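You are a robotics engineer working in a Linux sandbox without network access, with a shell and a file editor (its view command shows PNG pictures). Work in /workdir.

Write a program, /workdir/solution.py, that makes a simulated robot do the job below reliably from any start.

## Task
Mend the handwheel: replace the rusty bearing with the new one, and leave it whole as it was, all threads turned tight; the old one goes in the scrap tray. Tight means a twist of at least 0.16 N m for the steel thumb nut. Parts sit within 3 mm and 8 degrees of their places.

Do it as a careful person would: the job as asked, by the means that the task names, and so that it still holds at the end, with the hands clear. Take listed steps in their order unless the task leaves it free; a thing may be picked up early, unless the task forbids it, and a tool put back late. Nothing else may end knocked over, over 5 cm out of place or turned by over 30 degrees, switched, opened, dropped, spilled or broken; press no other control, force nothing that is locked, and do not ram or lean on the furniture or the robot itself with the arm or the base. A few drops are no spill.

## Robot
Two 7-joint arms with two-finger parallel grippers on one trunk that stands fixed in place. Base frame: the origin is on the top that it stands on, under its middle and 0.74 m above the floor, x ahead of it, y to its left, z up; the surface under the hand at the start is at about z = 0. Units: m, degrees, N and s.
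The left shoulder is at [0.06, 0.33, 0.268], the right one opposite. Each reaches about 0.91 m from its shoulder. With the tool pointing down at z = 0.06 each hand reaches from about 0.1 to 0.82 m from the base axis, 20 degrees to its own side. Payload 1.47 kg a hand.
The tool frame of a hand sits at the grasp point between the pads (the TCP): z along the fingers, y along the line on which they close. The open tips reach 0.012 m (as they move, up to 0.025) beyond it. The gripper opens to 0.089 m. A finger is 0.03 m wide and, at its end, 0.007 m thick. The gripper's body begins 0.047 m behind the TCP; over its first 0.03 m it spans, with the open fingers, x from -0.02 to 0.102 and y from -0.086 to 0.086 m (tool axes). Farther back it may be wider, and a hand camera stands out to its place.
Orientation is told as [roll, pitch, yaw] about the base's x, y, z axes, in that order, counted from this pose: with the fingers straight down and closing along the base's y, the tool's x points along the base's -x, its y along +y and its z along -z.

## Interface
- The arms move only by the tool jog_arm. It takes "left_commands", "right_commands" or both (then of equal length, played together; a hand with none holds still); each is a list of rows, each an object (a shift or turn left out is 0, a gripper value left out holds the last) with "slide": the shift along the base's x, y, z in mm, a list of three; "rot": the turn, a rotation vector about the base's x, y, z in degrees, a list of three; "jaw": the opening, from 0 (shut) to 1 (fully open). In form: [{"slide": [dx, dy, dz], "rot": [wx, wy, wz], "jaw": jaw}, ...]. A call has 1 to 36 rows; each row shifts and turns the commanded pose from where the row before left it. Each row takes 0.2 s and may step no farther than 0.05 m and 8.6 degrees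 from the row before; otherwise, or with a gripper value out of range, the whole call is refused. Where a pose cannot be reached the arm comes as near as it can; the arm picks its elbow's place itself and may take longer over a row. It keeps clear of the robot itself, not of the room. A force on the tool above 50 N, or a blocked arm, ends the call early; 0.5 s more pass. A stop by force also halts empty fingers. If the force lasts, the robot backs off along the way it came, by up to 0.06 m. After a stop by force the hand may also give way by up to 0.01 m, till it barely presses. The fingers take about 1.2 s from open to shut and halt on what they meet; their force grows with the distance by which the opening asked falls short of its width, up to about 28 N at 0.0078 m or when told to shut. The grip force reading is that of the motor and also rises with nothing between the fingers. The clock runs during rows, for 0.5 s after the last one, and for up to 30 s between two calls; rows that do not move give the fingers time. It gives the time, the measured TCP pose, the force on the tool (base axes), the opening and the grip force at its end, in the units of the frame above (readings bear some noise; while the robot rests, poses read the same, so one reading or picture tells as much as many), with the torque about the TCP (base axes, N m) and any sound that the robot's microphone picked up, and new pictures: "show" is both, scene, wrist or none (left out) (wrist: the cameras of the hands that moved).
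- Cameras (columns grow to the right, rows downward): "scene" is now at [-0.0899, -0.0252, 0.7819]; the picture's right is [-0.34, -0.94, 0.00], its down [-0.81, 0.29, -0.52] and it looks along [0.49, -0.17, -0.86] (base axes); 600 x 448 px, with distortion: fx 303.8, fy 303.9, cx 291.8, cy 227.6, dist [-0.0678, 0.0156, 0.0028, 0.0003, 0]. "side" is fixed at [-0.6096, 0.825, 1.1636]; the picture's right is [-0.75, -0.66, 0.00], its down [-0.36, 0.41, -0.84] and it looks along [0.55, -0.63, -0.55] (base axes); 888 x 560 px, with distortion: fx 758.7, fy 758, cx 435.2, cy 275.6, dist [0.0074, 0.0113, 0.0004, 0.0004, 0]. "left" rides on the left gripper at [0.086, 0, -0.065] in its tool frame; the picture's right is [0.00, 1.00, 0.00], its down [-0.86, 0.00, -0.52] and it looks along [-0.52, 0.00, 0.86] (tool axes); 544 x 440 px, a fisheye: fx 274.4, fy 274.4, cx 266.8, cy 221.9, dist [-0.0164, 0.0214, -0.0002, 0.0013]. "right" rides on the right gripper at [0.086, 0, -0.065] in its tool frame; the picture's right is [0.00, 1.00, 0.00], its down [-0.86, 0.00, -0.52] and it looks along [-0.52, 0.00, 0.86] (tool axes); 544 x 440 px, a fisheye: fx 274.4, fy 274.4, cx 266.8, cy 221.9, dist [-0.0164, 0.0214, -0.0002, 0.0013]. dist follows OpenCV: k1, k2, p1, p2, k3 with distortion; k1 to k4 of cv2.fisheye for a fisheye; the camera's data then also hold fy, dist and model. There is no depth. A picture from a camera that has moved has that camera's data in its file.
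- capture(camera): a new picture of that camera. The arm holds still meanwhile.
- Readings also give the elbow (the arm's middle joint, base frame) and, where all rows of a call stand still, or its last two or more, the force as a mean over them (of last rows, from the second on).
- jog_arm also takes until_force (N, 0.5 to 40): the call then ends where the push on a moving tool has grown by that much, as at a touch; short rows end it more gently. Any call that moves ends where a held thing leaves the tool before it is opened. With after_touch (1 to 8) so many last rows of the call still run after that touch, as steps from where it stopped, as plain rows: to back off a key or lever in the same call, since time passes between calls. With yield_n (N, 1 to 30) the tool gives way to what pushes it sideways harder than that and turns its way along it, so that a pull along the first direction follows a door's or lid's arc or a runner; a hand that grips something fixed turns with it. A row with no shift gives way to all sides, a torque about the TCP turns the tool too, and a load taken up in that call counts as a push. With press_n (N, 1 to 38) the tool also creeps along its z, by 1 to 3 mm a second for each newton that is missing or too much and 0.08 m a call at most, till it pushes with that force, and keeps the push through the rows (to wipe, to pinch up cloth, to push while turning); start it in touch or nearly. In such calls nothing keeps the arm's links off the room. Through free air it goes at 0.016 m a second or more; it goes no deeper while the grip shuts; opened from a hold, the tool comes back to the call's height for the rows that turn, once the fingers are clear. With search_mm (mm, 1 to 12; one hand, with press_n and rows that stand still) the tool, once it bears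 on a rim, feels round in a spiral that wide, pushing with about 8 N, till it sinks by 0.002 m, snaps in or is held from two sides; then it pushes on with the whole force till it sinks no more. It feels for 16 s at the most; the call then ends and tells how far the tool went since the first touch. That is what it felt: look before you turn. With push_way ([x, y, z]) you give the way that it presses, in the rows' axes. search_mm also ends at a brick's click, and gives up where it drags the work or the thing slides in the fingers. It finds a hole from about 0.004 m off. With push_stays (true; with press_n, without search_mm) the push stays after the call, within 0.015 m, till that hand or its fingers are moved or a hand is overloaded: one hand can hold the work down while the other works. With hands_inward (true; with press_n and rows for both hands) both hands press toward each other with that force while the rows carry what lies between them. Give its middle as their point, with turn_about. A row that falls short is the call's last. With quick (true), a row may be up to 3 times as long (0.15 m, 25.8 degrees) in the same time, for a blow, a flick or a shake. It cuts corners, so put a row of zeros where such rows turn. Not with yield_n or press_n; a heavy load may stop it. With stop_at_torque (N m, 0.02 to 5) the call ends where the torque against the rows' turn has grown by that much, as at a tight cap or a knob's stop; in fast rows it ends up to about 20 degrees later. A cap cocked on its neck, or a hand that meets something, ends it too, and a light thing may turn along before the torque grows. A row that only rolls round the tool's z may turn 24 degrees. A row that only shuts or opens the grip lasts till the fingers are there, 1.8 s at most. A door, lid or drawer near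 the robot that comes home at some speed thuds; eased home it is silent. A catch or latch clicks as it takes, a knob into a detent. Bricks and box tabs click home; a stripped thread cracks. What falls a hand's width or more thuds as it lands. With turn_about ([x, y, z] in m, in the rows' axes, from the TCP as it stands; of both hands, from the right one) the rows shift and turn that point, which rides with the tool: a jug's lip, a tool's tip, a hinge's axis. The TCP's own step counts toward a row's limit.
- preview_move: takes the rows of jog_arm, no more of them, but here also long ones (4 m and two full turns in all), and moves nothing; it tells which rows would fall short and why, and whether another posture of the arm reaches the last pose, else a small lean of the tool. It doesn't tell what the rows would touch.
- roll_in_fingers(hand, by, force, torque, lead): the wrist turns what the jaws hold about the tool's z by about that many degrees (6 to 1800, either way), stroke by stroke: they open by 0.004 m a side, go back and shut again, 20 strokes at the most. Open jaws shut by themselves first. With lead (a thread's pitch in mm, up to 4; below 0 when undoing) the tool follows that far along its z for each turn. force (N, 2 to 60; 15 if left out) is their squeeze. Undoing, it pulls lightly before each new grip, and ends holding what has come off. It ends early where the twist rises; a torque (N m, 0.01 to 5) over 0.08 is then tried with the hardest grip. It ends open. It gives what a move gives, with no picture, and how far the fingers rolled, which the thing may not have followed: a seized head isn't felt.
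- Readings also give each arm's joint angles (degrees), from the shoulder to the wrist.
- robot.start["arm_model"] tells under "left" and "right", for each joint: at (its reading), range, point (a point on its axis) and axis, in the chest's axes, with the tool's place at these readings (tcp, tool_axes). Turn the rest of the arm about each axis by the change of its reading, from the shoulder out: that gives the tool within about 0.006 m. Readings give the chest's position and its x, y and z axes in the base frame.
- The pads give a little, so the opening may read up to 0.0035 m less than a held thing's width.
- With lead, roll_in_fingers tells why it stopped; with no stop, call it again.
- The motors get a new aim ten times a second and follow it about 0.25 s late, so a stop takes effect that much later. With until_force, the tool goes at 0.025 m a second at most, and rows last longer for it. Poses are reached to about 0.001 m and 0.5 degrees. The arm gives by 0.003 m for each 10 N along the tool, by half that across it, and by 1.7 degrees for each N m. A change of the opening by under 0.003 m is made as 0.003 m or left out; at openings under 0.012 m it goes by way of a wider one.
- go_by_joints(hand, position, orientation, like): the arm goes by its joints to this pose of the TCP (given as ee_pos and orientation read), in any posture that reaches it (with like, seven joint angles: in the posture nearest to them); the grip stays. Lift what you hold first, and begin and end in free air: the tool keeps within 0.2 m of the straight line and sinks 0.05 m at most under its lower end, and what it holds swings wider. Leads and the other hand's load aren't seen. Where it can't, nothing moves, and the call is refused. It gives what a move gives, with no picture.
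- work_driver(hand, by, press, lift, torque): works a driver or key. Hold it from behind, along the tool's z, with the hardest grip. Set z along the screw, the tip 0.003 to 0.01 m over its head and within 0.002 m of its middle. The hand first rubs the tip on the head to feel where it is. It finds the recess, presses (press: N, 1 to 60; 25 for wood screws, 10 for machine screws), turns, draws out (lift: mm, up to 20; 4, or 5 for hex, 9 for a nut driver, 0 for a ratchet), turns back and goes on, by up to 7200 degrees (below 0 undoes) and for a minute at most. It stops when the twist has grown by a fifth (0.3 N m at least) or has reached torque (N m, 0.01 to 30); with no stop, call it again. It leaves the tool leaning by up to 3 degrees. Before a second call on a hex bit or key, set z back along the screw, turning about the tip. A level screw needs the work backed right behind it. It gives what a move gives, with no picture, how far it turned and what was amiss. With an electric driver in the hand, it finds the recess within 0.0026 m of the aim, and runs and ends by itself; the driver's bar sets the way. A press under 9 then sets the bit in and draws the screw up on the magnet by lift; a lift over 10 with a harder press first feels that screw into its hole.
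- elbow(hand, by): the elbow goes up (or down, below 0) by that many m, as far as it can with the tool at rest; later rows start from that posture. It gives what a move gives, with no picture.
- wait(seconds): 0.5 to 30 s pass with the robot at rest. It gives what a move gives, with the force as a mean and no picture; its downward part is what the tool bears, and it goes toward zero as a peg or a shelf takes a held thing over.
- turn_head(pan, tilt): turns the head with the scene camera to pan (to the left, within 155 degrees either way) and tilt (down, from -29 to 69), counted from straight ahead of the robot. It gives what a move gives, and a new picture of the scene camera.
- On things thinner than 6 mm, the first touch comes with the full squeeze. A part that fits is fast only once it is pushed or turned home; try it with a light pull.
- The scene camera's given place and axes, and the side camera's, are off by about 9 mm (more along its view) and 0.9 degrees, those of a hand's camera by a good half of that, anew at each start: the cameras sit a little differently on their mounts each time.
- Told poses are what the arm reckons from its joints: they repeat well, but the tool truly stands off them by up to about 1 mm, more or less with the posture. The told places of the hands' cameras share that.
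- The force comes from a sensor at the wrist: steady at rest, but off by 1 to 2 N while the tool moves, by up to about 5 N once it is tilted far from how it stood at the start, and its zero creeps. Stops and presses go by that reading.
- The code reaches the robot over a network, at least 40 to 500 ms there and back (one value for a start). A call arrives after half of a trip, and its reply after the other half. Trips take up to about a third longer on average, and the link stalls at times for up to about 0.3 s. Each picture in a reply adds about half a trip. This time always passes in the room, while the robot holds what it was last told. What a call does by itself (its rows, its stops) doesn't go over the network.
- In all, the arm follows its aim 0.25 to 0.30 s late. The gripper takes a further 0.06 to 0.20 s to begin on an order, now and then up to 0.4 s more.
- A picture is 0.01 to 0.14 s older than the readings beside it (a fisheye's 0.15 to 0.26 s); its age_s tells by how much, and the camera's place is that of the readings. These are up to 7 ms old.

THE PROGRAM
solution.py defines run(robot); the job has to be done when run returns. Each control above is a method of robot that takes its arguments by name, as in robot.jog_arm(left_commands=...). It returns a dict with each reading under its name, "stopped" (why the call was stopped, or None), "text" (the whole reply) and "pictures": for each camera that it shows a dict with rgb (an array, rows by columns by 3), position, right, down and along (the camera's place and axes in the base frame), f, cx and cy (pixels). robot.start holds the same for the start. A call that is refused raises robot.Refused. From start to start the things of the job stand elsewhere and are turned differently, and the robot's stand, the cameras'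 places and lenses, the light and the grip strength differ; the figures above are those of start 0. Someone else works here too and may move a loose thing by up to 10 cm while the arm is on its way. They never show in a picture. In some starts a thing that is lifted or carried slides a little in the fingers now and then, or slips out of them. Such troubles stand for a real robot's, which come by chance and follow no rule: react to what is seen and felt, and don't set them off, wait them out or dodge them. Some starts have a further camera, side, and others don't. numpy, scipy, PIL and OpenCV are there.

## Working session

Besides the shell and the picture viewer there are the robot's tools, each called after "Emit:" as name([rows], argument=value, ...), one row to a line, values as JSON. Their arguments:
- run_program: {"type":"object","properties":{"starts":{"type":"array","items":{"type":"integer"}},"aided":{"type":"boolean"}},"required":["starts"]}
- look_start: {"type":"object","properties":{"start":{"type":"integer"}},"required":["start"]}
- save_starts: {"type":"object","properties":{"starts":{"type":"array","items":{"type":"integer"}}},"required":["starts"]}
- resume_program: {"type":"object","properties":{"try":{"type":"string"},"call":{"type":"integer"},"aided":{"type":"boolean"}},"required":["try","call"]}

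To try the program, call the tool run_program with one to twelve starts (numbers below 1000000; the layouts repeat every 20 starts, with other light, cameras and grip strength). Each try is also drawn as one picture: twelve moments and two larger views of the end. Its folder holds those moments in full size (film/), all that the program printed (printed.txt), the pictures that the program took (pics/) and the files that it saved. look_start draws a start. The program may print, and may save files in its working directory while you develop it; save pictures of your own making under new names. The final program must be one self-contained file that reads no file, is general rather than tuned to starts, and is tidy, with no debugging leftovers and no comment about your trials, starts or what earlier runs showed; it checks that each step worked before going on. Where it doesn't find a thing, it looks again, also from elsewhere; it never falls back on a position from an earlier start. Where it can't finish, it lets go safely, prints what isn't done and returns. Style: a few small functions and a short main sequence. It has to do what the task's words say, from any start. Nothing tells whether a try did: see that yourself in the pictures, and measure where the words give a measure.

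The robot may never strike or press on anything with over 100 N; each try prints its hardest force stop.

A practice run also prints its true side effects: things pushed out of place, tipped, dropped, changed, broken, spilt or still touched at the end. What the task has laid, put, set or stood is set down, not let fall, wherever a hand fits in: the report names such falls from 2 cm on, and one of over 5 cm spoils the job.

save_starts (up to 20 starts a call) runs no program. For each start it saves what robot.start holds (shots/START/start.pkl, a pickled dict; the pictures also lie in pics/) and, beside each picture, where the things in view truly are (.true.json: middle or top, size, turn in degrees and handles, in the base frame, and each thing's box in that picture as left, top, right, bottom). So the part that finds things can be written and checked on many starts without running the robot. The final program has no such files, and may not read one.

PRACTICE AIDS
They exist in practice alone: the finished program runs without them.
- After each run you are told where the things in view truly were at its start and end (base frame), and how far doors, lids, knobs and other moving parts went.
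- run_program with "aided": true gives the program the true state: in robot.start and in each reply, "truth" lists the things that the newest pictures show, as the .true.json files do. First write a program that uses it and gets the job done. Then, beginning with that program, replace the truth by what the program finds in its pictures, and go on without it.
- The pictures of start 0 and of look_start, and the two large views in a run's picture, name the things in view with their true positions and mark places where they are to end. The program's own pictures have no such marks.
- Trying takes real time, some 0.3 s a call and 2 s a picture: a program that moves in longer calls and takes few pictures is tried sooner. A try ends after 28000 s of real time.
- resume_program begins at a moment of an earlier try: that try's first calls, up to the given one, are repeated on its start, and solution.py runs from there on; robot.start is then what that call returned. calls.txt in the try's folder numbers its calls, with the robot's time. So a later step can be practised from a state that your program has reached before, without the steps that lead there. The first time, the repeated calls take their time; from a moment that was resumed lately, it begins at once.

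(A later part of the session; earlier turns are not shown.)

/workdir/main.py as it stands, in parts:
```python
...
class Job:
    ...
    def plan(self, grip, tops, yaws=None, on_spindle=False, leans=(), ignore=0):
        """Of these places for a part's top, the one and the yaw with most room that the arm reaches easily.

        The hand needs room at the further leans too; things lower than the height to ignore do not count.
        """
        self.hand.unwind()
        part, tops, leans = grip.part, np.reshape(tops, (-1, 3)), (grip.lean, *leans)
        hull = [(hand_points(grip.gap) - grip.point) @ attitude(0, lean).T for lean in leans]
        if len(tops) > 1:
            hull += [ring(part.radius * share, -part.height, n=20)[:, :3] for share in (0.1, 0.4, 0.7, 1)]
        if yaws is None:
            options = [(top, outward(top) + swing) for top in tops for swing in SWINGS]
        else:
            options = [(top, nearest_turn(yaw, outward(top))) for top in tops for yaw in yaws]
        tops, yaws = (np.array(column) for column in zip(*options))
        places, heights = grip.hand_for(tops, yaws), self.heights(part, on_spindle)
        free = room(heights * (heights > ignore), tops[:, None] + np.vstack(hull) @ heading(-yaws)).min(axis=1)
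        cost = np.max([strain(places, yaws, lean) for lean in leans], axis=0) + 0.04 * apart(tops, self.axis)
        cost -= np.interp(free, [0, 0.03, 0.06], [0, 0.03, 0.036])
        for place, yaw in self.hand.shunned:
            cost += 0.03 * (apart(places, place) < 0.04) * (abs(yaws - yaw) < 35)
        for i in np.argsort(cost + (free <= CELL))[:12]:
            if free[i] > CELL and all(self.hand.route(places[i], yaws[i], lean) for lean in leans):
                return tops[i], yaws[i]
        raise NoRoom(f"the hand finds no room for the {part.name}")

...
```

```bash
cd /workdir && grep -n -B6 -A4 -i "above 50\|force on the tool\|blocked" runs/041_start54/log.txt | cut -c1-330 | head -40; echo ------; grep -n -A25 "== reach new" runs/041_start72/log.txt | cut -c1-260 | head -50; grep -h "LOCATE new" runs/*_start{12,32,52}/log.txt | cut -c1-150 | awk 'NR%4==1' | head
```

```text
112-  #102 176s jog3  p[0.1324, 0.02, 0.2095] o[-0.1, -0.1, 178.2] F[0.7, -0.4, -0.6] M[0.06, 0.11, -0.01] g0.0300 J[38, -36, 35, 146, 21, 66, 56] 
113-== park washer
114- PLAN washer [0.28  0.09  0.005] yaw 238 swing 105 0.7s
115-  #105 179s jog9  p[0.2802, 0.0913, 0.2108] o[0.2, -0.1, -123.1] F[0.1, -0.4, -0.4] M[0.06, 0.03, 0.0] g0.0300 J[13, -33, 31, 146, 18, 64, 88] 
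116- GRIP washer #106 point [-0.2  0.  18.8] fit [-0.2  0.  17.8] 0.0  lean -0.1 -> -0.1 m0.97 top [0.2801 0.0911 0.193 ] TRUE [0.28, 0.091, 0.19] yaw -31.0 tilt 0 z [0.187, 0.192] OFF [-0.1 -0.1 -0.5]
117-  #107 181s jog7  p[0.2803, 0.0899, 0.0531] o[-0.1, -0.1, -122.1] F[0.3, -0.4, -0.1] M[0.08, 0.05, 0.0] g0.0300 J[6, -8, 43, 158, 12, 29, 96] 
118:  #108 184s jog18 until_force=3 p[0.2802, 0.0892, 0.025] o[-0.1, 0.0, -122.1] F[0.6, -0.4, -0.1] M[0.06, 0.09, -0.01] g0.0300 J[3, 0, 44, 158, 1, 22, 105] stops so far: 1, the hardest at 50 N stopped in row 16 (left hand): the force on the tool passed its limit at 50 N (the readings are from after the stop)
119-  #109 186s jog1  jaw0.042 p[0.2802, 0.0891, 0.0249] o[-0.1, -0.1, -122.1] F[0.7, -0.5, 0.1] M[0.08, 0.11, -0.01] g0.0416 J[3, 0, 44, 158, 1, 22, 105] stops so far: 1, the hardest at 50 N
120-  #110 188s jog8  p[0.2803, 0.0892, 0.2101] o[0.0, -0.1, -122.1] F[0.8, -0.4, 0.1] M[0.06, 0.13, -0.01] g0.0416 J[11, -32, 32, 145, 19, 64, 89] stops so far: 1, the hardest at 50 N
121-== reach wheel 
122-  #111 189s jog1  jaw0.050 p[0.2803, 0.0892, 0.21] o[0.0, -0.1, -122.1] F[0.9, -0.6, 0.1] M[0.08, 0.15, -0.01] g0.0496 J[11, -32, 32, 145, 19, 64, 89] stops so far: 1, the hardest at 50 N
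------
202:== reach new bearing 
203-  #185 315s jog1  jaw0.058 p[0.2939, -0.1672, 0.2095] o[0.2, 30.3, 160.6] F[-0.3, -0.7, -0.5] M[0.04, -0.07, 0.07] g0.0584 J[47, 6, 25, 120, -41, 42, 80] 
204-  #186 preview left hand would fall short: row 4, 5, 6, 7 (row 4: the arm would meet the other arm; short by 0.026 m and 14.0 degrees; another posture of the arm reaches the last pose)
205-  #187 preview left hand would fall short: row 11, 12, 13 (row 11: the arm would meet the other arm; short by 0.03 m and 0.0 degrees; another posture of the arm reaches the last pose)
206-  #188 preview left hand would fall short: row 7, 8, 9, 10 (row 7: the arm would meet the other arm; short by 0.041 m and 22.0 degrees; another posture of the arm reaches the last pose)
207-  #189 preview left hand would fall short: row 13, 14, 15, 16 (row 13: the arm would meet the other arm; short by 0.037 m and 0.0 degrees; another posture of the arm reaches the last pose)
208-  #190 preview left hand would fall short: row 3, 4, 5, 6 (row 3: the arm would meet the other arm; short by 0.01 m and 5.0 degrees; another posture of the arm reaches the last pose)
209-  #191 preview left hand would fall short: row 10, 11, 12 (row 10: the arm would meet the other arm; short by 0.046 m and 0.0 degrees; another posture of the arm reaches the last pose)
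210-  #192 preview left hand would fall short: row 6, 7, 8, 9 (row 6: the arm would meet the other arm; short by 0.032 m and 15.0 degrees; another posture of the arm reaches the last pose)
211-  #193 preview left hand would fall short: row 12, 13, 14, 15 (row 12: the arm would meet the other arm; short by 0.03 m and 0.0 degrees; another posture of the arm reaches the last pose)
212-  #194 preview left hand would fall short: row 4, 5, 6, 7 (row 4: the arm would meet the other arm; short by 0.029 m and 17.0 degrees; another posture of the arm reaches the last pose)
213-  #195 preview left hand would fall short: row 11, 12, 13 (row 11: joint 1 at its end (1 is at the shoulder); short by 0.043 m and 0.0 degrees; another posture of the arm reaches the last pose)
214-  #196 preview left hand would fall short: row 7, 8, 9, 10 (row 7: the arm would meet the other arm; short by 0.047 m and 28.0 degrees; another posture of the arm reaches the last pose)
215-  #197 preview left hand would fall short: row 13, 14, 15, 16 (row 13: the arm would meet the other arm; short by 0.042 m and 0.0 degrees; another posture of the arm reaches the last pose)
216-  #198 preview left hand would fall short: row 5, 6, 7, 8 (row 5: the arm would meet the other arm; short by 0.038 m and 24.0 degrees; another posture of the arm reaches the last pose)
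217-  #199 preview left hand would fall short: row 12, 13, 14 (row 12: the arm would meet the other arm; short by 0.057 m and 0.0 degrees; another posture of the arm reaches the last pose)
218-  #200 preview left hand would fall short: row 7, 8, 9, 10, 11 (row 7: the arm would meet the other arm; short by 0.012 m and 8.0 degrees; another posture of the arm reaches the last pose)
219-  #201 preview left hand would fall short: row 14, 15, 16, 17 (row 14: the arm would meet the other arm; short by 0.046 m and 0.0 degrees; another posture of the arm reaches the last pose)
220-  #202 preview left hand would fall short: row 3, 4, 5, 6 (row 3: the arm would meet the other arm; short by 0.005 m and 2.0 degrees; another posture of the arm reaches the last pose)
221-  #203 preview left hand would fall short: row 10, 11, 12 (row 10: the arm would meet the other arm; short by 0.048 m and 0.0 degrees; another posture of the arm reaches the last pose)
222-  #204 preview left hand would fall short: row 6, 7, 8, 9 (row 6: the arm would meet the other arm; short by 0.025 m and 10.0 degrees; another posture of the arm reaches the last pose)
223-  #205 preview left hand would fall short: row 12, 13, 14, 15 (row 12: the arm would meet the other arm; short by 0.02 m and 0.0 degrees; another posture of the arm reaches the last pose)
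224-  #206 preview left hand would fall short: row 5, 6, 7, 8 (row 5: the arm would meet the other arm; short by 0.038 m and 27.0 degrees; another posture of the arm reaches the last pose)
225-  #207 preview left hand would fall short: row 12, 13, 14 (row 12: the arm would meet the other arm; short by 0.076 m and 0.0 degrees; another posture of the arm reaches the last pose)
226-  #208 preview left hand would fall short: row 7, 8, 9, 10, 11 (row 7: the arm would meet the other arm; short by 0.018 m and 13.0 degrees; another posture of the arm reaches the last pose)
227-  #209 preview left hand would fall short: row 14, 15, 16, 17 (row 14: the arm would meet the other arm; short by 0.047 m and 0.0 degrees; another posture of the arm reaches the last pose)
--
252:== reach new bearing 
253-  #234 320s jog1  jaw0.058 p[0.2939, -0.1672, 0.2095] o[0.2, 30.3, 160.6] F[-0.1, -0.4, -0.4] M[0.02, -0.03, 0.05] g0.0584 J[47, 6, 25, 120, -41, 42, 80] 
254-  #235 preview left hand would fall short: row 2, 3, 4, 5 (row 2: the arm would meet the other arm; short by 0.043 m and 5.0 degrees; no clear posture reaches the last pose from here; it does with the tool turned by [3.0, -15.0, 0.0] degrees about the base
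255-  #236 preview left hand would fall short: row 7, 8, 9, 10 (row 7: the arm would meet the other arm; short by 0.012 m and 0.0 degrees; no clear posture reaches the last pose from here; it does with the tool turned by [3.0, -15.0, 0.0] degrees about the bas
256-  #237 preview left hand would fall short: row 4, 5, 6, 7, 8 (row 4: the arm would meet the other arm; short by 0.011 m and 1.0 degrees; no clear posture reaches the last pose from here; it does with the tool turned by [3.0, -15.0, 0.0] degrees about the b
257-  #238 preview left hand would fall short: row 10, 11, 12, 13 (row 10: the arm would meet the other arm; short by 0.065 m and 0.0 degrees; no clear posture reaches the last pose from here; it does with the tool turned by [3.0, -15.0, 0.0] degrees about the
258-  #239 preview left hand would fall short: row 4, 5, 6, 7 (row 4: the arm would meet the other arm; short by 0.041 m and 19.0 degrees; no clear posture reaches the last pose from here; it does with the tool turned by [-11.0, -10.0, 0.0] degrees about the b
259-  #240 preview left hand would fall short: row 10, 11, 12, 13 (row 10: the arm would meet the other arm; short by 0.042 m and 0.0 degrees; no clear posture reaches the last pose from here; it does with the tool turned by [-11.0, -10.0, 0.0] degrees about t
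260-  #241 preview left hand would fall short: row 6, 7, 8, 9, 10 (row 6: the arm would meet the other arm; short by 0.027 m and 13.0 degrees; no clear posture reaches the last pose from here; it does with the tool turned by [-11.0, -10.0, 0.0] degrees about t
261-  #242 preview left hand would fall short: row 12, 13, 14, 15, 16 (row 12: the arm would meet the other arm; short by 0.007 m and 0.0 degrees; no clear posture reaches the last pose from here; it does with the tool turned by [-11.0, -10.0, 0.0] degrees abo
262-  #243 preview left hand would fall short: row 4, 5, 6, 7, 8 (row 4: the arm would meet the other arm; short by 0.02 m and 11.0 degrees; no clear posture reaches the last pose from here; it does with the tool turned by [-15.0, -3.0, 0.0] degrees about the 
263-  #244 preview left hand would fall short: row 12, 13, 14 (row 12: the arm would meet the other arm; short by 0.07 m and 0.0 degrees; no clear posture reaches the last pose from here; it does with the tool turned by [-15.0, -3.0, 0.0] degrees about the bas
264-  #245 preview left hand would fall short: row 6, 7, 8, 9, 10, 11 (row 6: the arm would meet the other arm; short by 0.005 m and 3.0 degrees; no clear posture reaches the last pose from here; it does with the tool turned by [-15.0, -3.0, 0.0] degrees about
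265-  #246 preview left hand would fall short: row 14, 15, 16, 17 (row 14: the arm would meet the other arm; short by 0.044 m and 0.0 degrees; no clear posture reaches the last pose from here; it does with the tool turned by [-15.0, -3.0, 0.0] degrees about th
266-  #247 preview left hand would fall short: row 2, 3, 4, 5 (row 2: the arm would meet the other arm; short by 0.017 m and 3.0 degrees; no clear posture reaches the last pose from here; it does with the tool turned by [3.0, -15.0, 0.0] degrees about the base
267-  #248 preview left hand would fall short: row 8, 9, 10 (row 8: the arm would meet the other arm; short by 0.069 m and 0.0 degrees; no clear posture reaches the last pose from here; it does with the tool turned by [3.0, -15.0, 0.0] degrees about the base a
268-  #249 preview left hand would fall short: row 5, 6, 7, 8 (row 5: the arm would meet the other arm; short by 0.071 m and 12.0 degrees; no clear posture reaches the last pose from here; it does with the tool turned by [3.0, -15.0, 0.0] degrees about the bas
269-  #250 preview left hand would fall short: row 10, 11, 12, 13 (row 10: the arm would meet the other arm; short by 0.044 m and 0.0 degrees; no clear posture reaches the last pose from here; it does with the tool turned by [3.0, -15.0, 0.0] degrees about the
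270-  #251 preview left hand would fall short: row 4, 5, 6, 7, 8, 9 (row 4: the arm would meet the other arm; short by 0.01 m and 7.0 degrees; no clear posture reaches the last pose from here; it does with the tool turned by [-13.0, 8.0, 0.0] degrees about the
271-  #252 preview left hand would fall short: row 12, 13, 14, 15 (row 12: the arm would meet the other arm; short by 0.011 m and 0.0 degrees; no clear posture reaches the last pose from here; it does with the tool turned by [-13.0, 8.0, 0.0] degrees about the
272-  #253 preview left hand would fall short: row 7, 8, 9, 10, 11, 12 (row 7: the arm would meet the other arm; short by 0.022 m and 17.0 degrees; no clear posture reaches the last pose from here; it does with the tool turned by [-13.0, 8.0, 0.0] degrees abou
273-  #254 preview left hand would fall short: row 15, 16, 17, 18 (row 15: the arm would meet the other arm; short by 0.064 m and 0.0 degrees; no clear posture reaches the last pose from here; it does with the tool turned by [-13.0, 8.0, 0.0] degrees about the
274-  #255 preview left hand would fall short: row 2, 3, 4, 5 (row 2: the arm would meet the other arm; short by 0.035 m and 4.0 degrees; no clear posture reaches the last pose from here; it does with the tool turned by [-5.0, -14.0, 0.0] degrees about the bas
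 LOCATE new bearing #6 [ 0.035  -0.1725  0.014 ] -> (array([ 0.0365, -0.1729,  0.014 ]), 0.0, 0.98) TRUE [0.037, -0.175, 0.007] yaw -126.0 tilt 0 z [0
 LOCATE new bearing #217 [ 0.0376 -0.175   0.014 ] -> (array([ 0.0382, -0.1748,  0.014 ]), 0.0, 0.87) TRUE [0.037, -0.175, 0.007] yaw -126.0 tilt 0 z 
 LOCATE new bearing #14 [ 0.0375 -0.1725  0.014 ] -> [ 0.0363 -0.172   0.014 ] 0.0 m1.00 TRUE [0.037, -0.175, 0.007] yaw -126.0 tilt 0 z [0.0, 0.014]
 LOCATE new bearing #10 [0.1875 0.405  0.014 ] -> [0.1798 0.4078 0.014 ] 0.0 m0.54 TRUE [0.037, -0.175, 0.007] yaw -126.0 tilt 0 z [0.0, 0.014]
 LOCATE new bearing #205 [ 0.0382 -0.1747  0.014 ] -> [ 0.038  -0.1746  0.014 ] 0.0 m0.92 TRUE [0.037, -0.175, 0.007] yaw -126.0 tilt 0 z [0.0, 0.014]
 LOCATE new bearing #14 [ 0.0375 -0.175   0.014 ] -> [ 0.0372 -0.1754  0.014 ] 0.0 m1.00 TRUE [0.037, -0.175, 0.007] yaw -126.0 tilt 0 z [0.0, 0.014]
 LOCATE new bearing #8 [ 0.0375 -0.1725  0.014 ] -> [ 0.0371 -0.1736  0.014 ] 0.0 m1.00 TRUE [0.037, -0.175, 0.007] yaw -126.0 tilt 0 z [0.0, 0.014]
 LOCATE new bearing #210 [ 0.0371 -0.1736  0.014 ] -> [ 0.0374 -0.1751  0.014 ] 0.0 m1.00 TRUE [0.037, -0.175, 0.007] yaw -126.0 tilt 0 z [0.0, 0.014]
 LOCATE new bearing #230 [-0.0603 -0.0982  0.014 ] -> [-0.0598 -0.0987  0.014 ] 0.1 m0.98 TRUE [-0.06, -0.098, 0.007] yaw -128.0 tilt 180 z [0.0, 0.01
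 LOCATE new bearing #14 [ 0.035 -0.175  0.014] -> [ 0.036  -0.1741  0.014 ] 0.0 m1.00 TRUE [0.037, -0.175, 0.007] yaw -126.0 tilt 0 z [0.0, 0.014]
```

View /workdir/runs/041_start72/film.png

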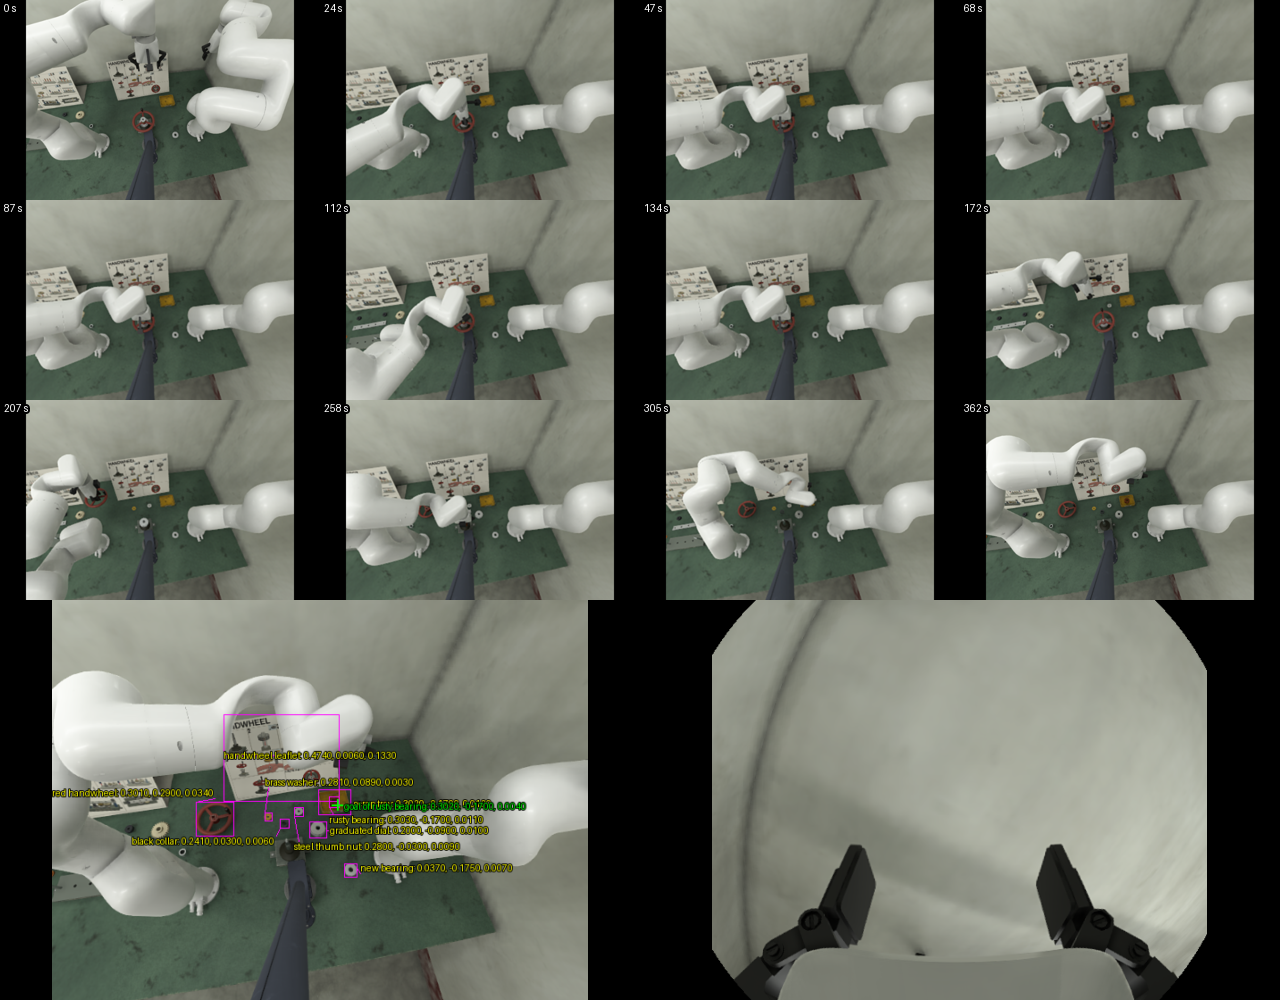

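```bash
cd /workdir && grep -H "passed its limit" runs/0{1[4-9],2?,3?,4?}_*/log.txt | sed 's/stops so far.*N stopped//' | cut -c1-260; for r in $(ls -d runs/*_start{12,32,52} | sort | tail -7); do echo $r; grep -A12 -m1 "== reach new" $r/log.txt | grep -v preview | grep "PLAN\|until_force=4" | cut -c1-200; done
```

```text
runs/025_start52/log.txt:  #1 2s go_0  p[0.4624, 0.0112, 0.3534] o[0.0, 0.0, 0.0] F[-0.1, 0.0, 0.2] M[-0.01, -0.02, 0.0] g0.0889 J[31, 8, 8, 87, -1, 85, -141]  (right hand): the force on the tool passed its limit at 50 N (the readings are from after the stop)
runs/035_start41/log.txt:  #224 348s jog6  p[0.1686, -0.0495, 0.0829] o[-0.3, 29.9, -14.1] F[0.3, -0.4, 0.9] M[-0.01, -0.04, -0.02] g0.0455 J[45, 14, 18, 127, 21, 62, -144]  in row 6 (left hand): the force on the tool passed its limit at 50 N (the readings are
runs/035_start41/log.txt:  #240 363s jog6  p[0.1719, -0.0507, 0.0802] o[-0.3, 29.0, -13.7] F[0.9, 0.9, 1.4] M[-0.12, -0.04, 0.09] g0.0455 J[45, 14, 18, 127, 20, 60, -144]  in row 6 (left hand): the force on the tool passed its limit at 50 N (the readings are f
runs/035_start47/log.txt:  #383 557s jog6  p[0.1683, 0.0932, 0.0787] o[0.5, 30.5, 7.8] F[0.6, -0.8, -1.3] M[0.06, 0.13, -0.06] g0.0583 J[50, -10, -2, 156, 29, 56, -146]  in row 6 (left hand): the force on the tool passed its limit at 50 N (the readings are fro
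runs/035_start47/log.txt:  #384 558s jog2  p[0.1695, 0.0919, 0.0762] o[0.2, 28.9, 8.0] F[0.1, -1.2, -1.1] M[0.08, 0.09, -0.07] g0.0583 J[50, -11, -2, 157, 29, 54, -145]  in row 2 (left hand): the force on the tool passed its limit at 50 N (the readings are fro
runs/035_start47/log.txt:  #630 897s jog2  p[0.2096, 0.2005, 0.066] o[-1.0, 4.5, 108.8] F[-0.6, -0.8, -0.8] M[0.1, -0.06, 0.02] g0.0482 J[70, -63, -54, 182, -56, 57, 1]  in row 2 (left hand): the force on the tool passed its limit at 53 N (the readings are fro
runs/035_start49/log.txt:  #198 387s jog6  p[0.3446, 0.0881, 0.0794] o[0.6, 29.6, -174.7] F[1.9, 0.9, 1.4] M[-0.07, 0.25, -0.04] g0.0454 J[13, -9, 32, 158, -63, 20, 108]  in row 6 (left hand): the force on the tool passed its limit at 50 N (the readings are fr
runs/035_start49/log.txt:  #199 389s jog2  p[0.3458, 0.0888, 0.0773] o[1.0, 29.4, -174.8] F[0.7, 1.8, 2.4] M[-0.08, 0.24, -0.06] g0.0454 J[12, -8, 32, 158, -64, 19, 109]  in row 2 (left hand): the force on the tool passed its limit at 50 N (the readings are fr
runs/035_start49/log.txt:  #215 415s jog6  p[0.3457, 0.0877, 0.0772] o[0.8, 29.3, -174.7] F[-1.7, 2.0, 5.1] M[-0.2, 0.29, -0.16] g0.0454 J[-2, -10, 46, 158, -59, 17, 106]  in row 6 (left hand): the force on the tool passed its limit at 50 N (the readings are f
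runs/036_start43/log.txt:  #496 851s jog1  jaw0.000 p[0.302, 0.0944, 0.0465] o[-0.4, 0.3, 120.2] F[1.8, 0.5, 5.6] M[0.15, -0.12, 0.0] g0.0158 J[38, -3, 7, 156, 0, 26, -16]  in row 1 (left hand): the force on the tool passed its limit at 50 N (the readings are 
runs/041_start54/log.txt:  #108 184s jog18 until_force=3 p[0.2802, 0.0892, 0.025] o[-0.1, 0.0, -122.1] F[0.6, -0.4, -0.1] M[0.06, 0.09, -0.01] g0.0300 J[3, 0, 44, 158, 1, 22, 105]  in row 16 (left hand): the force on the tool passed its limit at 50 N (the read
runs/013_start12
 PLAN new bearing [ 0.0363 -0.1735  0.014 ] yaw 12 swing -75 3.5s
runs/017_start12
 PLAN new bearing [ 0.0366 -0.1736  0.014 ] yaw 147 swing 60 0.9s
  #211 444s jog3 until_force=4 p[0.0289, -0.1697, 0.0275] o[0.2, 29.8, 147.2] F[-0.5, 0.4, 0.2] M[-0.05, -0.03, 0.01] g0.0580 J[50, 38, 55, 125, -83, 56, 129] 
runs/017_start32
 PLAN new bearing [ 0.0368 -0.1758  0.014 ] yaw 147 swing 60 2.9s
runs/018_start12
 PLAN new bearing [ 0.0363 -0.1732  0.014 ] yaw 57 swing -30 0.5s
  #208 437s jog3 until_force=4 p[0.0433, -0.1672, 0.0282] o[0.0, 30.0, 57.2] F[0.1, 0.3, 0.1] M[0.0, 0.01, 0.0] g0.0585 J[68, 22, 27, 133, 79, 6, -110] 
runs/023_start52
 PLAN new bearing [ 0.0371 -0.1736  0.014 ] yaw 57 swing -30 0.6s
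  #215 433s jog3 until_force=4 p[0.0427, -0.1672, 0.028] o[0.3, 30.0, 57.5] F[-0.6, -0.3, 0.5] M[0.08, -0.12, 0.01] g0.0583 J[71, 22, 24, 133, 80, 7, -110] 
runs/025_start52
runs/026_start52
```

```bash
cd /workdir && sed -i 's/np.argsort(cost + (free <= CELL))\[:12\]/np.argsort(cost + (free <= CELL))[:len(SWINGS)]/' main.py && grep -n "len(SWINGS)" main.py && cat main.py dev.py > solution.py; awk 'length>120' main.py | wc -l
```

```text
859:        for i in np.argsort(cost + (free <= CELL))[:len(SWINGS)]:
10
```

Emit:
run_program(starts=[72,92,79,80,81,82,83,84,85,86,87,88], aided=true)

```text
start 72: the program ran to its end; ended at 372 s after 749 calls; force stops 0; side effects: none; picture: runs/042_start72/film.png
truly, at the start (base frame, m): new bearing middle [0.037, -0.175, 0.007], turned -126.0 degrees; graduated dial middle [0.132, 0.02, 0.086], turned -90.0 degrees; red handwheel middle [0.132, 0.02, 0.13], turned -90.0 degrees; brass washer middle [0.132, 0.02, 0.125], turned -90.0 degrees; steel thumb nut middle [0.132, 0.02, 0.136], turned -90.0 degrees; rusty bearing middle [0.132, 0.02, 0.057], turned -90.0 degrees; scrap tray top [0.302, -0.17, 0.004], turned 90.0 degrees; handwheel leaflet middle [0.474, 0.006, 0.133], turned -87.0 degrees; scrap tray middle [0.302, -0.17, 0.012], turned -90.0 degrees
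truly, at the end (base frame, m): new bearing middle [0.037, -0.175, 0.007], turned -126.0 degrees; black collar middle [0.241, 0.03, 0.006], turned -132.0 degrees; graduated dial middle [0.201, -0.09, 0.01], turned -144.0 degrees; red handwheel middle [0.3, 0.29, 0.034], turned -25.0 degrees; brass washer middle [0.28, 0.09, 0.003], turned -150.0 degrees; steel thumb nut middle [0.28, -0.029, 0.009], turned -143.0 degrees; rusty bearing middle [0.303, -0.171, 0.011], turned 73.0 degrees; scrap tray top [0.302, -0.17, 0.004], turned 90.0 degrees; scrap tray middle [0.302, -0.17, 0.012], turned -90.0 degrees; handwheel leaflet middle [0.474, 0.006, 0.133], turned -87.0 degrees
Trying again: the hand finds no room round the new bearing.
Stopped: the new bearing lies out of the fingers' reach. Not done: put on the new bearing, put on the collar, put on the dial, put on the wheel, put on the washer, start the nut, tighten the nut, inspect the handwheel.

start 92: the program ran to its end; ended at 374 s after 754 calls; force stops 0; side effects: none; picture: runs/042_start92/film.png
truly, at the start (base frame, m): new bearing middle [0.037, -0.175, 0.007], turned -126.0 degrees; graduated dial middle [0.132, 0.02, 0.086], turned -90.0 degrees; red handwheel middle [0.132, 0.02, 0.13], turned -90.0 degrees; brass washer middle [0.132, 0.02, 0.125], turned -90.0 degrees; steel thumb nut middle [0.132, 0.02, 0.136], turned -90.0 degrees; rusty bearing middle [0.132, 0.02, 0.057], turned -90.0 degrees; scrap tray top [0.302, -0.17, 0.004], turned 90.0 degrees; handwheel leaflet middle [0.474, 0.006, 0.133], turned -87.0 degrees; scrap tray middle [0.302, -0.17, 0.012], turned -90.0 degrees
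truly, at the end (base frame, m): new bearing middle [0.037, -0.175, 0.007], turned -126.0 degrees; black collar middle [0.24, 0.03, 0.006], turned -132.0 degrees; graduated dial middle [0.2, -0.09, 0.01], turned -145.0 degrees; red handwheel middle [0.299, 0.29, 0.034], turned -174.0 degrees; brass washer middle [0.28, 0.089, 0.003], turned -150.0 degrees; steel thumb nut middle [0.28, -0.03, 0.009], turned -141.0 degrees; rusty bearing middle [0.302, -0.17, 0.011], turned 73.0 degrees; scrap tray top [0.302, -0.17, 0.004], turned 90.0 degrees; scrap tray middle [0.302, -0.17, 0.012], turned -90.0 degrees; handwheel leaflet middle [0.474, 0.006, 0.133], turned -87.0 degrees
Trying again: the hand finds no room round the new bearing.
Stopped: the new bearing lies out of the fingers' reach. Not done: put on the new bearing, put on the collar, put on the dial, put on the wheel, put on the washer, start the nut, tighten the nut, inspect the handwheel.

start 79: the program ran to its end; ended at 731 s after 374 calls; force stops 0; side effects: none; picture: runs/042_start79/film.png
truly, at the start (base frame, m): new bearing middle [0.283, -0.035, 0.007], turned 108.0 degrees; graduated dial middle [0.282, 0.07, 0.086], turned -90.0 degrees; red handwheel middle [0.282, 0.07, 0.13], turned -90.0 degrees; brass washer middle [0.282, 0.07, 0.125], turned -90.0 degrees; steel thumb nut middle [0.282, 0.07, 0.136], turned -90.0 degrees; rusty bearing middle [0.282, 0.07, 0.057], turned -90.0 degrees; scrap tray top [0.452, -0.12, 0.004], turned 90.0 degrees; handwheel leaflet middle [0.515, 0.183, 0.133], turned -100.0 degrees; scrap tray middle [0.452, -0.12, 0.012], turned -90.0 degrees; short spacer middle [0.332, 0.445, 0.012], turned -90.0 degrees
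truly, at the end (base frame, m): new bearing middle [0.282, 0.07, 0.057], turned 72.0 degrees; graduated dial middle [0.282, 0.07, 0.086], turned -90.0 degrees; red handwheel middle [0.282, 0.07, 0.13], turned -89.0 degrees; brass washer middle [0.282, 0.07, 0.125], turned -134.0 degrees; steel thumb nut middle [0.282, 0.07, 0.136], turned -63.0 degrees; rusty bearing middle [0.453, -0.12, 0.011], turned -121.0 degrees; scrap tray top [0.452, -0.12, 0.004], turned 90.0 degrees; handwheel leaflet middle [0.515, 0.183, 0.133], turned -100.0 degrees; scrap tray middle [0.452, -0.12, 0.012], turned -90.0 degrees

start 80: the program ran to its end; ended at 608 s after 365 calls; force stops 0; side effects: none; picture: runs/042_start80/film.png
truly, at the start (base frame, m): new bearing middle [0.209, -0.346, 0.007], turned 44.0 degrees; graduated dial middle [0.282, -0.13, 0.086], turned -90.0 degrees; red handwheel middle [0.282, -0.13, 0.13], turned -90.0 degrees; brass washer middle [0.282, -0.13, 0.125], turned -90.0 degrees; steel thumb nut middle [0.282, -0.13, 0.136], turned -90.0 degrees; rusty bearing middle [0.282, -0.13, 0.057], turned -90.0 degrees; scrap tray top [0.452, -0.32, 0.004], turned 90.0 degrees; handwheel leaflet middle [0.617, -0.058, 0.133], turned -91.0 degrees; scrap tray middle [0.452, -0.32, 0.012], turned -90.0 degrees
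truly, at the end (base frame, m): new bearing middle [0.282, -0.13, 0.057], turned 28.0 degrees; graduated dial middle [0.282, -0.13, 0.086], turned -89.0 degrees; red handwheel middle [0.282, -0.13, 0.13], turned -90.0 degrees; brass washer middle [0.283, -0.13, 0.125], turned -89.0 degrees; steel thumb nut middle [0.282, -0.13, 0.136], turned -55.0 degrees; rusty bearing middle [0.452, -0.319, 0.011], turned 51.0 degrees; scrap tray top [0.452, -0.32, 0.004], turned 90.0 degrees; scrap tray middle [0.452, -0.32, 0.012], turned -90.0 degrees; handwheel leaflet middle [0.617, -0.058, 0.133], turned -91.0 degrees

start 81: the program ran to its end; ended at 585 s after 367 calls; force stops 0; side effects: none; picture: runs/042_start81/film.png
truly, at the start (base frame, m): new bearing middle [0.222, -0.287, 0.007], turned -160.0 degrees; black collar middle [0.232, -0.08, 0.07], turned -90.0 degrees; graduated dial middle [0.232, -0.08, 0.086], turned -90.0 degrees; red handwheel middle [0.232, -0.08, 0.13], turned -90.0 degrees; brass washer middle [0.232, -0.08, 0.125], turned -90.0 degrees; steel thumb nut middle [0.232, -0.08, 0.136], turned -90.0 degrees; rusty bearing middle [0.232, -0.08, 0.057], turned -90.0 degrees; scrap tray top [0.402, -0.27, 0.004], turned 90.0 degrees; handwheel leaflet middle [0.583, -0.143, 0.133], turned -93.0 degrees; scrap tray middle [0.402, -0.27, 0.012], turned -90.0 degrees
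truly, at the end (base frame, m): new bearing middle [0.232, -0.08, 0.057], turned -167.0 degrees; black collar middle [0.232, -0.08, 0.07], turned -82.0 degrees; graduated dial middle [0.232, -0.08, 0.086], turned -97.0 degrees; red handwheel middle [0.232, -0.08, 0.13], turned -89.0 degrees; brass washer middle [0.232, -0.08, 0.125], turned -82.0 degrees; steel thumb nut middle [0.232, -0.08, 0.136], turned -55.0 degrees; rusty bearing middle [0.403, -0.269, 0.011], turned 70.0 degrees; scrap tray top [0.402, -0.27, 0.004], turned 90.0 degrees; scrap tray middle [0.402, -0.27, 0.012], turned -90.0 degrees; handwheel leaflet middle [0.583, -0.143, 0.133], turned -93.0 degrees

start 82: the program ran to its end; ended at 338 s after 201 calls; force stops 0; side effects: none; picture: runs/042_start82/film.png
truly, at the start (base frame, m): new bearing middle [0.364, -0.016, 0.007], turned 108.0 degrees; graduated dial middle [0.282, 0.07, 0.086], turned -90.0 degrees; red handwheel middle [0.282, 0.07, 0.13], turned -90.0 degrees; brass washer middle [0.282, 0.07, 0.125], turned -90.0 degrees; steel thumb nut middle [0.282, 0.07, 0.136], turned -90.0 degrees; rusty bearing middle [0.282, 0.07, 0.057], turned -90.0 degrees; scrap tray top [0.452, -0.12, 0.004], turned 90.0 degrees; scrap tray middle [0.452, -0.12, 0.012], turned -90.0 degrees; handwheel leaflet middle [0.548, 0.182, 0.133], turned -89.0 degrees
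truly, at the end (base frame, m): new bearing middle [0.364, -0.016, 0.007], turned 108.0 degrees; graduated dial middle [0.282, 0.07, 0.086], turned -90.0 degrees; red handwheel middle [0.282, 0.07, 0.13], turned -90.0 degrees; brass washer middle [0.272, 0.044, 0.119], turned 43.0 degrees; steel thumb nut middle [0.279, -0.109, 0.009], turned -169.0 degrees; rusty bearing middle [0.282, 0.07, 0.057], turned -90.0 degrees; scrap tray top [0.452, -0.12, 0.004], turned 90.0 degrees; scrap tray middle [0.452, -0.12, 0.012], turned -90.0 degrees
Trying again: the washer slipped out of the fingers.
Stopped: the washer is nowhere to be seen. Not done: take off the washer, take off the wheel, take off the dial, take off the collar, scrap the rusty bearing, put on the new bearing, put on the collar, put on the dial, put on the wheel, put on the washer, start the nut, tighten the nut, inspect the handwheel.

start 83: the program ran to its end; ended at 721 s after 369 calls; force stops 0; side effects: none; picture: runs/042_start83/film.png
truly, at the start (base frame, m): new bearing middle [0.267, 0.02, 0.007], turned -111.0 degrees; graduated dial middle [0.232, 0.12, 0.086], turned -90.0 degrees; red handwheel middle [0.232, 0.12, 0.13], turned -90.0 degrees; brass washer middle [0.232, 0.12, 0.125], turned -90.0 degrees; steel thumb nut middle [0.232, 0.12, 0.136], turned -90.0 degrees; rusty bearing middle [0.232, 0.12, 0.057], turned -90.0 degrees; scrap tray top [0.171, -0.125, 0.004], turned -2.0 degrees; handwheel leaflet middle [0.473, 0.061, 0.133], turned -95.0 degrees; scrap tray middle [0.171, -0.125, 0.012], turned 178.0 degrees
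truly, at the end (base frame, m): new bearing middle [0.232, 0.12, 0.057], turned 60.0 degrees; graduated dial middle [0.232, 0.12, 0.086], turned -89.0 degrees; red handwheel middle [0.232, 0.12, 0.13], turned -90.0 degrees; brass washer middle [0.233, 0.119, 0.125], turned -89.0 degrees; steel thumb nut middle [0.232, 0.12, 0.136], turned -45.0 degrees; rusty bearing middle [0.17, -0.126, 0.011], turned -41.0 degrees; scrap tray top [0.171, -0.125, 0.004], turned -2.0 degrees; handwheel leaflet middle [0.473, 0.061, 0.133], turned -95.0 degrees; scrap tray middle [0.171, -0.125, 0.012], turned 178.0 degrees

start 84: the program ran to its end; ended at 698 s after 375 calls; force stops 0; side effects: none; picture: runs/042_start84/film.png
truly, at the start (base frame, m): new bearing middle [0.092, -0.037, 0.007], turned -113.0 degrees; graduated dial middle [0.232, 0.12, 0.086], turned -90.0 degrees; red handwheel middle [0.232, 0.12, 0.13], turned -90.0 degrees; brass washer middle [0.232, 0.12, 0.125], turned -90.0 degrees; steel thumb nut middle [0.232, 0.12, 0.136], turned -90.0 degrees; rusty bearing middle [0.232, 0.12, 0.057], turned -90.0 degrees; scrap tray top [0.257, -0.097, 0.004], turned 34.0 degrees; handwheel leaflet middle [0.482, 0.126, 0.133], turned -85.0 degrees; scrap tray middle [0.257, -0.097, 0.012], turned -146.0 degrees
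truly, at the end (base frame, m): new bearing middle [0.232, 0.12, 0.057], turned -79.0 degrees; graduated dial middle [0.232, 0.12, 0.086], turned -91.0 degrees; red handwheel middle [0.232, 0.12, 0.13], turned -90.0 degrees; brass washer middle [0.233, 0.12, 0.125], turned -89.0 degrees; steel thumb nut middle [0.232, 0.12, 0.136], turned -63.0 degrees; rusty bearing middle [0.258, -0.098, 0.011], turned 30.0 degrees; scrap tray top [0.257, -0.097, 0.004], turned 34.0 degrees; handwheel leaflet middle [0.482, 0.126, 0.133], turned -85.0 degrees; scrap tray middle [0.257, -0.097, 0.012], turned -146.0 degrees

start 85: the program ran to its end; ended at 709 s after 423 calls; force stops 0; side effects: none; picture: runs/042_start85/film.png
truly, at the start (base frame, m): new bearing middle [0.297, -0.096, 0.007], turned 38.0 degrees; graduated dial middle [0.232, -0.03, 0.086], turned -90.0 degrees; red handwheel middle [0.232, -0.03, 0.13], turned -90.0 degrees; brass washer middle [0.232, -0.03, 0.125], turned -90.0 degrees; steel thumb nut middle [0.232, -0.03, 0.136], turned -90.0 degrees; rusty bearing middle [0.232, -0.03, 0.057], turned -90.0 degrees; scrap tray top [0.402, -0.22, 0.004], turned 90.0 degrees; handwheel leaflet middle [0.573, -0.137, 0.133], turned -91.0 degrees; scrap tray middle [0.402, -0.22, 0.012], turned -90.0 degrees
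truly, at the end (base frame, m): new bearing middle [0.232, -0.03, 0.057], turned -139.0 degrees; graduated dial middle [0.232, -0.03, 0.086], turned -90.0 degrees; red handwheel middle [0.232, -0.03, 0.13], turned -90.0 degrees; brass washer middle [0.232, -0.03, 0.125], turned -90.0 degrees; steel thumb nut middle [0.232, -0.03, 0.136], turned -52.0 degrees; rusty bearing middle [0.403, -0.218, 0.011], turned 52.0 degrees; scrap tray top [0.402, -0.22, 0.004], turned 90.0 degrees; scrap tray middle [0.402, -0.22, 0.012], turned -90.0 degrees; handwheel leaflet middle [0.573, -0.137, 0.133], turned -91.0 degrees
Trying again: the new bearing had to be moved first.
Trying again: the collar slipped out of the fingers.

start 86: the program ran to its end; ended at 696 s after 369 calls; force stops 0; side effects: none; picture: runs/042_start86/film.png
truly, at the start (base frame, m): new bearing middle [0.238, -0.01, 0.007], turned -114.0 degrees; graduated dial middle [0.282, 0.07, 0.086], turned -90.0 degrees; red handwheel middle [0.282, 0.07, 0.13], turned -90.0 degrees; brass washer middle [0.282, 0.07, 0.125], turned -90.0 degrees; steel thumb nut middle [0.282, 0.07, 0.136], turned -90.0 degrees; rusty bearing middle [0.282, 0.07, 0.057], turned -90.0 degrees; scrap tray top [0.452, -0.12, 0.004], turned 90.0 degrees; scrap tray middle [0.452, -0.12, 0.012], turned -90.0 degrees; handwheel leaflet middle [0.623, 0.062, 0.133], turned -88.0 degrees; short spacer middle [0.332, 0.445, 0.012], turned -90.0 degrees; brass gear middle [0.242, 0.46, 0.012], turned -90.0 degrees
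truly, at the end (base frame, m): new bearing middle [0.282, 0.07, 0.057], turned 64.0 degrees; graduated dial middle [0.282, 0.07, 0.086], turned -91.0 degrees; red handwheel middle [0.282, 0.07, 0.13], turned -90.0 degrees; brass washer middle [0.283, 0.07, 0.125], turned -89.0 degrees; steel thumb nut middle [0.282, 0.07, 0.136], turned -40.0 degrees; rusty bearing middle [0.453, -0.121, 0.011], turned 60.0 degrees; scrap tray top [0.452, -0.12, 0.004], turned 90.0 degrees; scrap tray middle [0.452, -0.12, 0.012], turned -90.0 degrees; handwheel leaflet middle [0.623, 0.062, 0.133], turned -88.0 degrees

start 87: the program ran to its end; ended at 772 s after 373 calls; force stops 0; side effects: none; picture: runs/042_start87/film.png
truly, at the start (base frame, m): new bearing middle [0.218, -0.161, 0.007], turned -73.0 degrees; graduated dial middle [0.232, 0.12, 0.086], turned -90.0 degrees; red handwheel middle [0.232, 0.12, 0.13], turned -90.0 degrees; brass washer middle [0.232, 0.12, 0.125], turned -90.0 degrees; steel thumb nut middle [0.232, 0.12, 0.136], turned -90.0 degrees; rusty bearing middle [0.232, 0.12, 0.057], turned -90.0 degrees; scrap tray top [0.402, -0.07, 0.004], turned 90.0 degrees; handwheel leaflet middle [0.524, 0.229, 0.133], turned -102.0 degrees; scrap tray middle [0.402, -0.07, 0.012], turned -90.0 degrees
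truly, at the end (base frame, m): new bearing middle [0.232, 0.12, 0.057], turned -68.0 degrees; graduated dial middle [0.232, 0.12, 0.086], turned -88.0 degrees; red handwheel middle [0.232, 0.12, 0.13], turned -90.0 degrees; brass washer middle [0.233, 0.12, 0.125], turned -89.0 degrees; steel thumb nut middle [0.232, 0.12, 0.136], turned -44.0 degrees; rusty bearing middle [0.404, -0.071, 0.011], turned 61.0 degrees; scrap tray top [0.402, -0.07, 0.004], turned 90.0 degrees; handwheel leaflet middle [0.524, 0.229, 0.133], turned -102.0 degrees; scrap tray middle [0.402, -0.07, 0.012], turned -90.0 degrees

start 88: the program ran to its end; ended at 724 s after 371 calls; force stops 0; side effects: none; picture: runs/042_start88/film.png
truly, at the start (base frame, m): new bearing middle [0.357, -0.009, 0.007], turned 178.0 degrees; graduated dial middle [0.282, 0.07, 0.086], turned -90.0 degrees; red handwheel middle [0.282, 0.07, 0.13], turned -90.0 degrees; brass washer middle [0.282, 0.07, 0.125], turned -90.0 degrees; steel thumb nut middle [0.282, 0.07, 0.136], turned -90.0 degrees; rusty bearing middle [0.282, 0.07, 0.057], turned -90.0 degrees; scrap tray top [0.452, -0.12, 0.004], turned 90.0 degrees; handwheel leaflet middle [0.538, 0.187, 0.133], turned -90.0 degrees; scrap tray middle [0.452, -0.12, 0.012], turned -90.0 degrees; short spacer middle [0.332, 0.445, 0.012], turned -90.0 degrees
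truly, at the end (base frame, m): new bearing middle [0.282, 0.07, 0.057], turned -20.0 degrees; graduated dial middle [0.282, 0.07, 0.086], turned -94.0 degrees; red handwheel middle [0.282, 0.07, 0.13], turned -89.0 degrees; brass washer middle [0.283, 0.07, 0.125], turned -135.0 degrees; steel thumb nut middle [0.282, 0.07, 0.136], turned -46.0 degrees; rusty bearing middle [0.452, -0.12, 0.011], turned 60.0 degrees; scrap tray top [0.452, -0.12, 0.004], turned 90.0 degrees; handwheel leaflet middle [0.538, 0.187, 0.133], turned -90.0 degrees; scrap tray middle [0.452, -0.12, 0.012], turned -90.0 degrees
```

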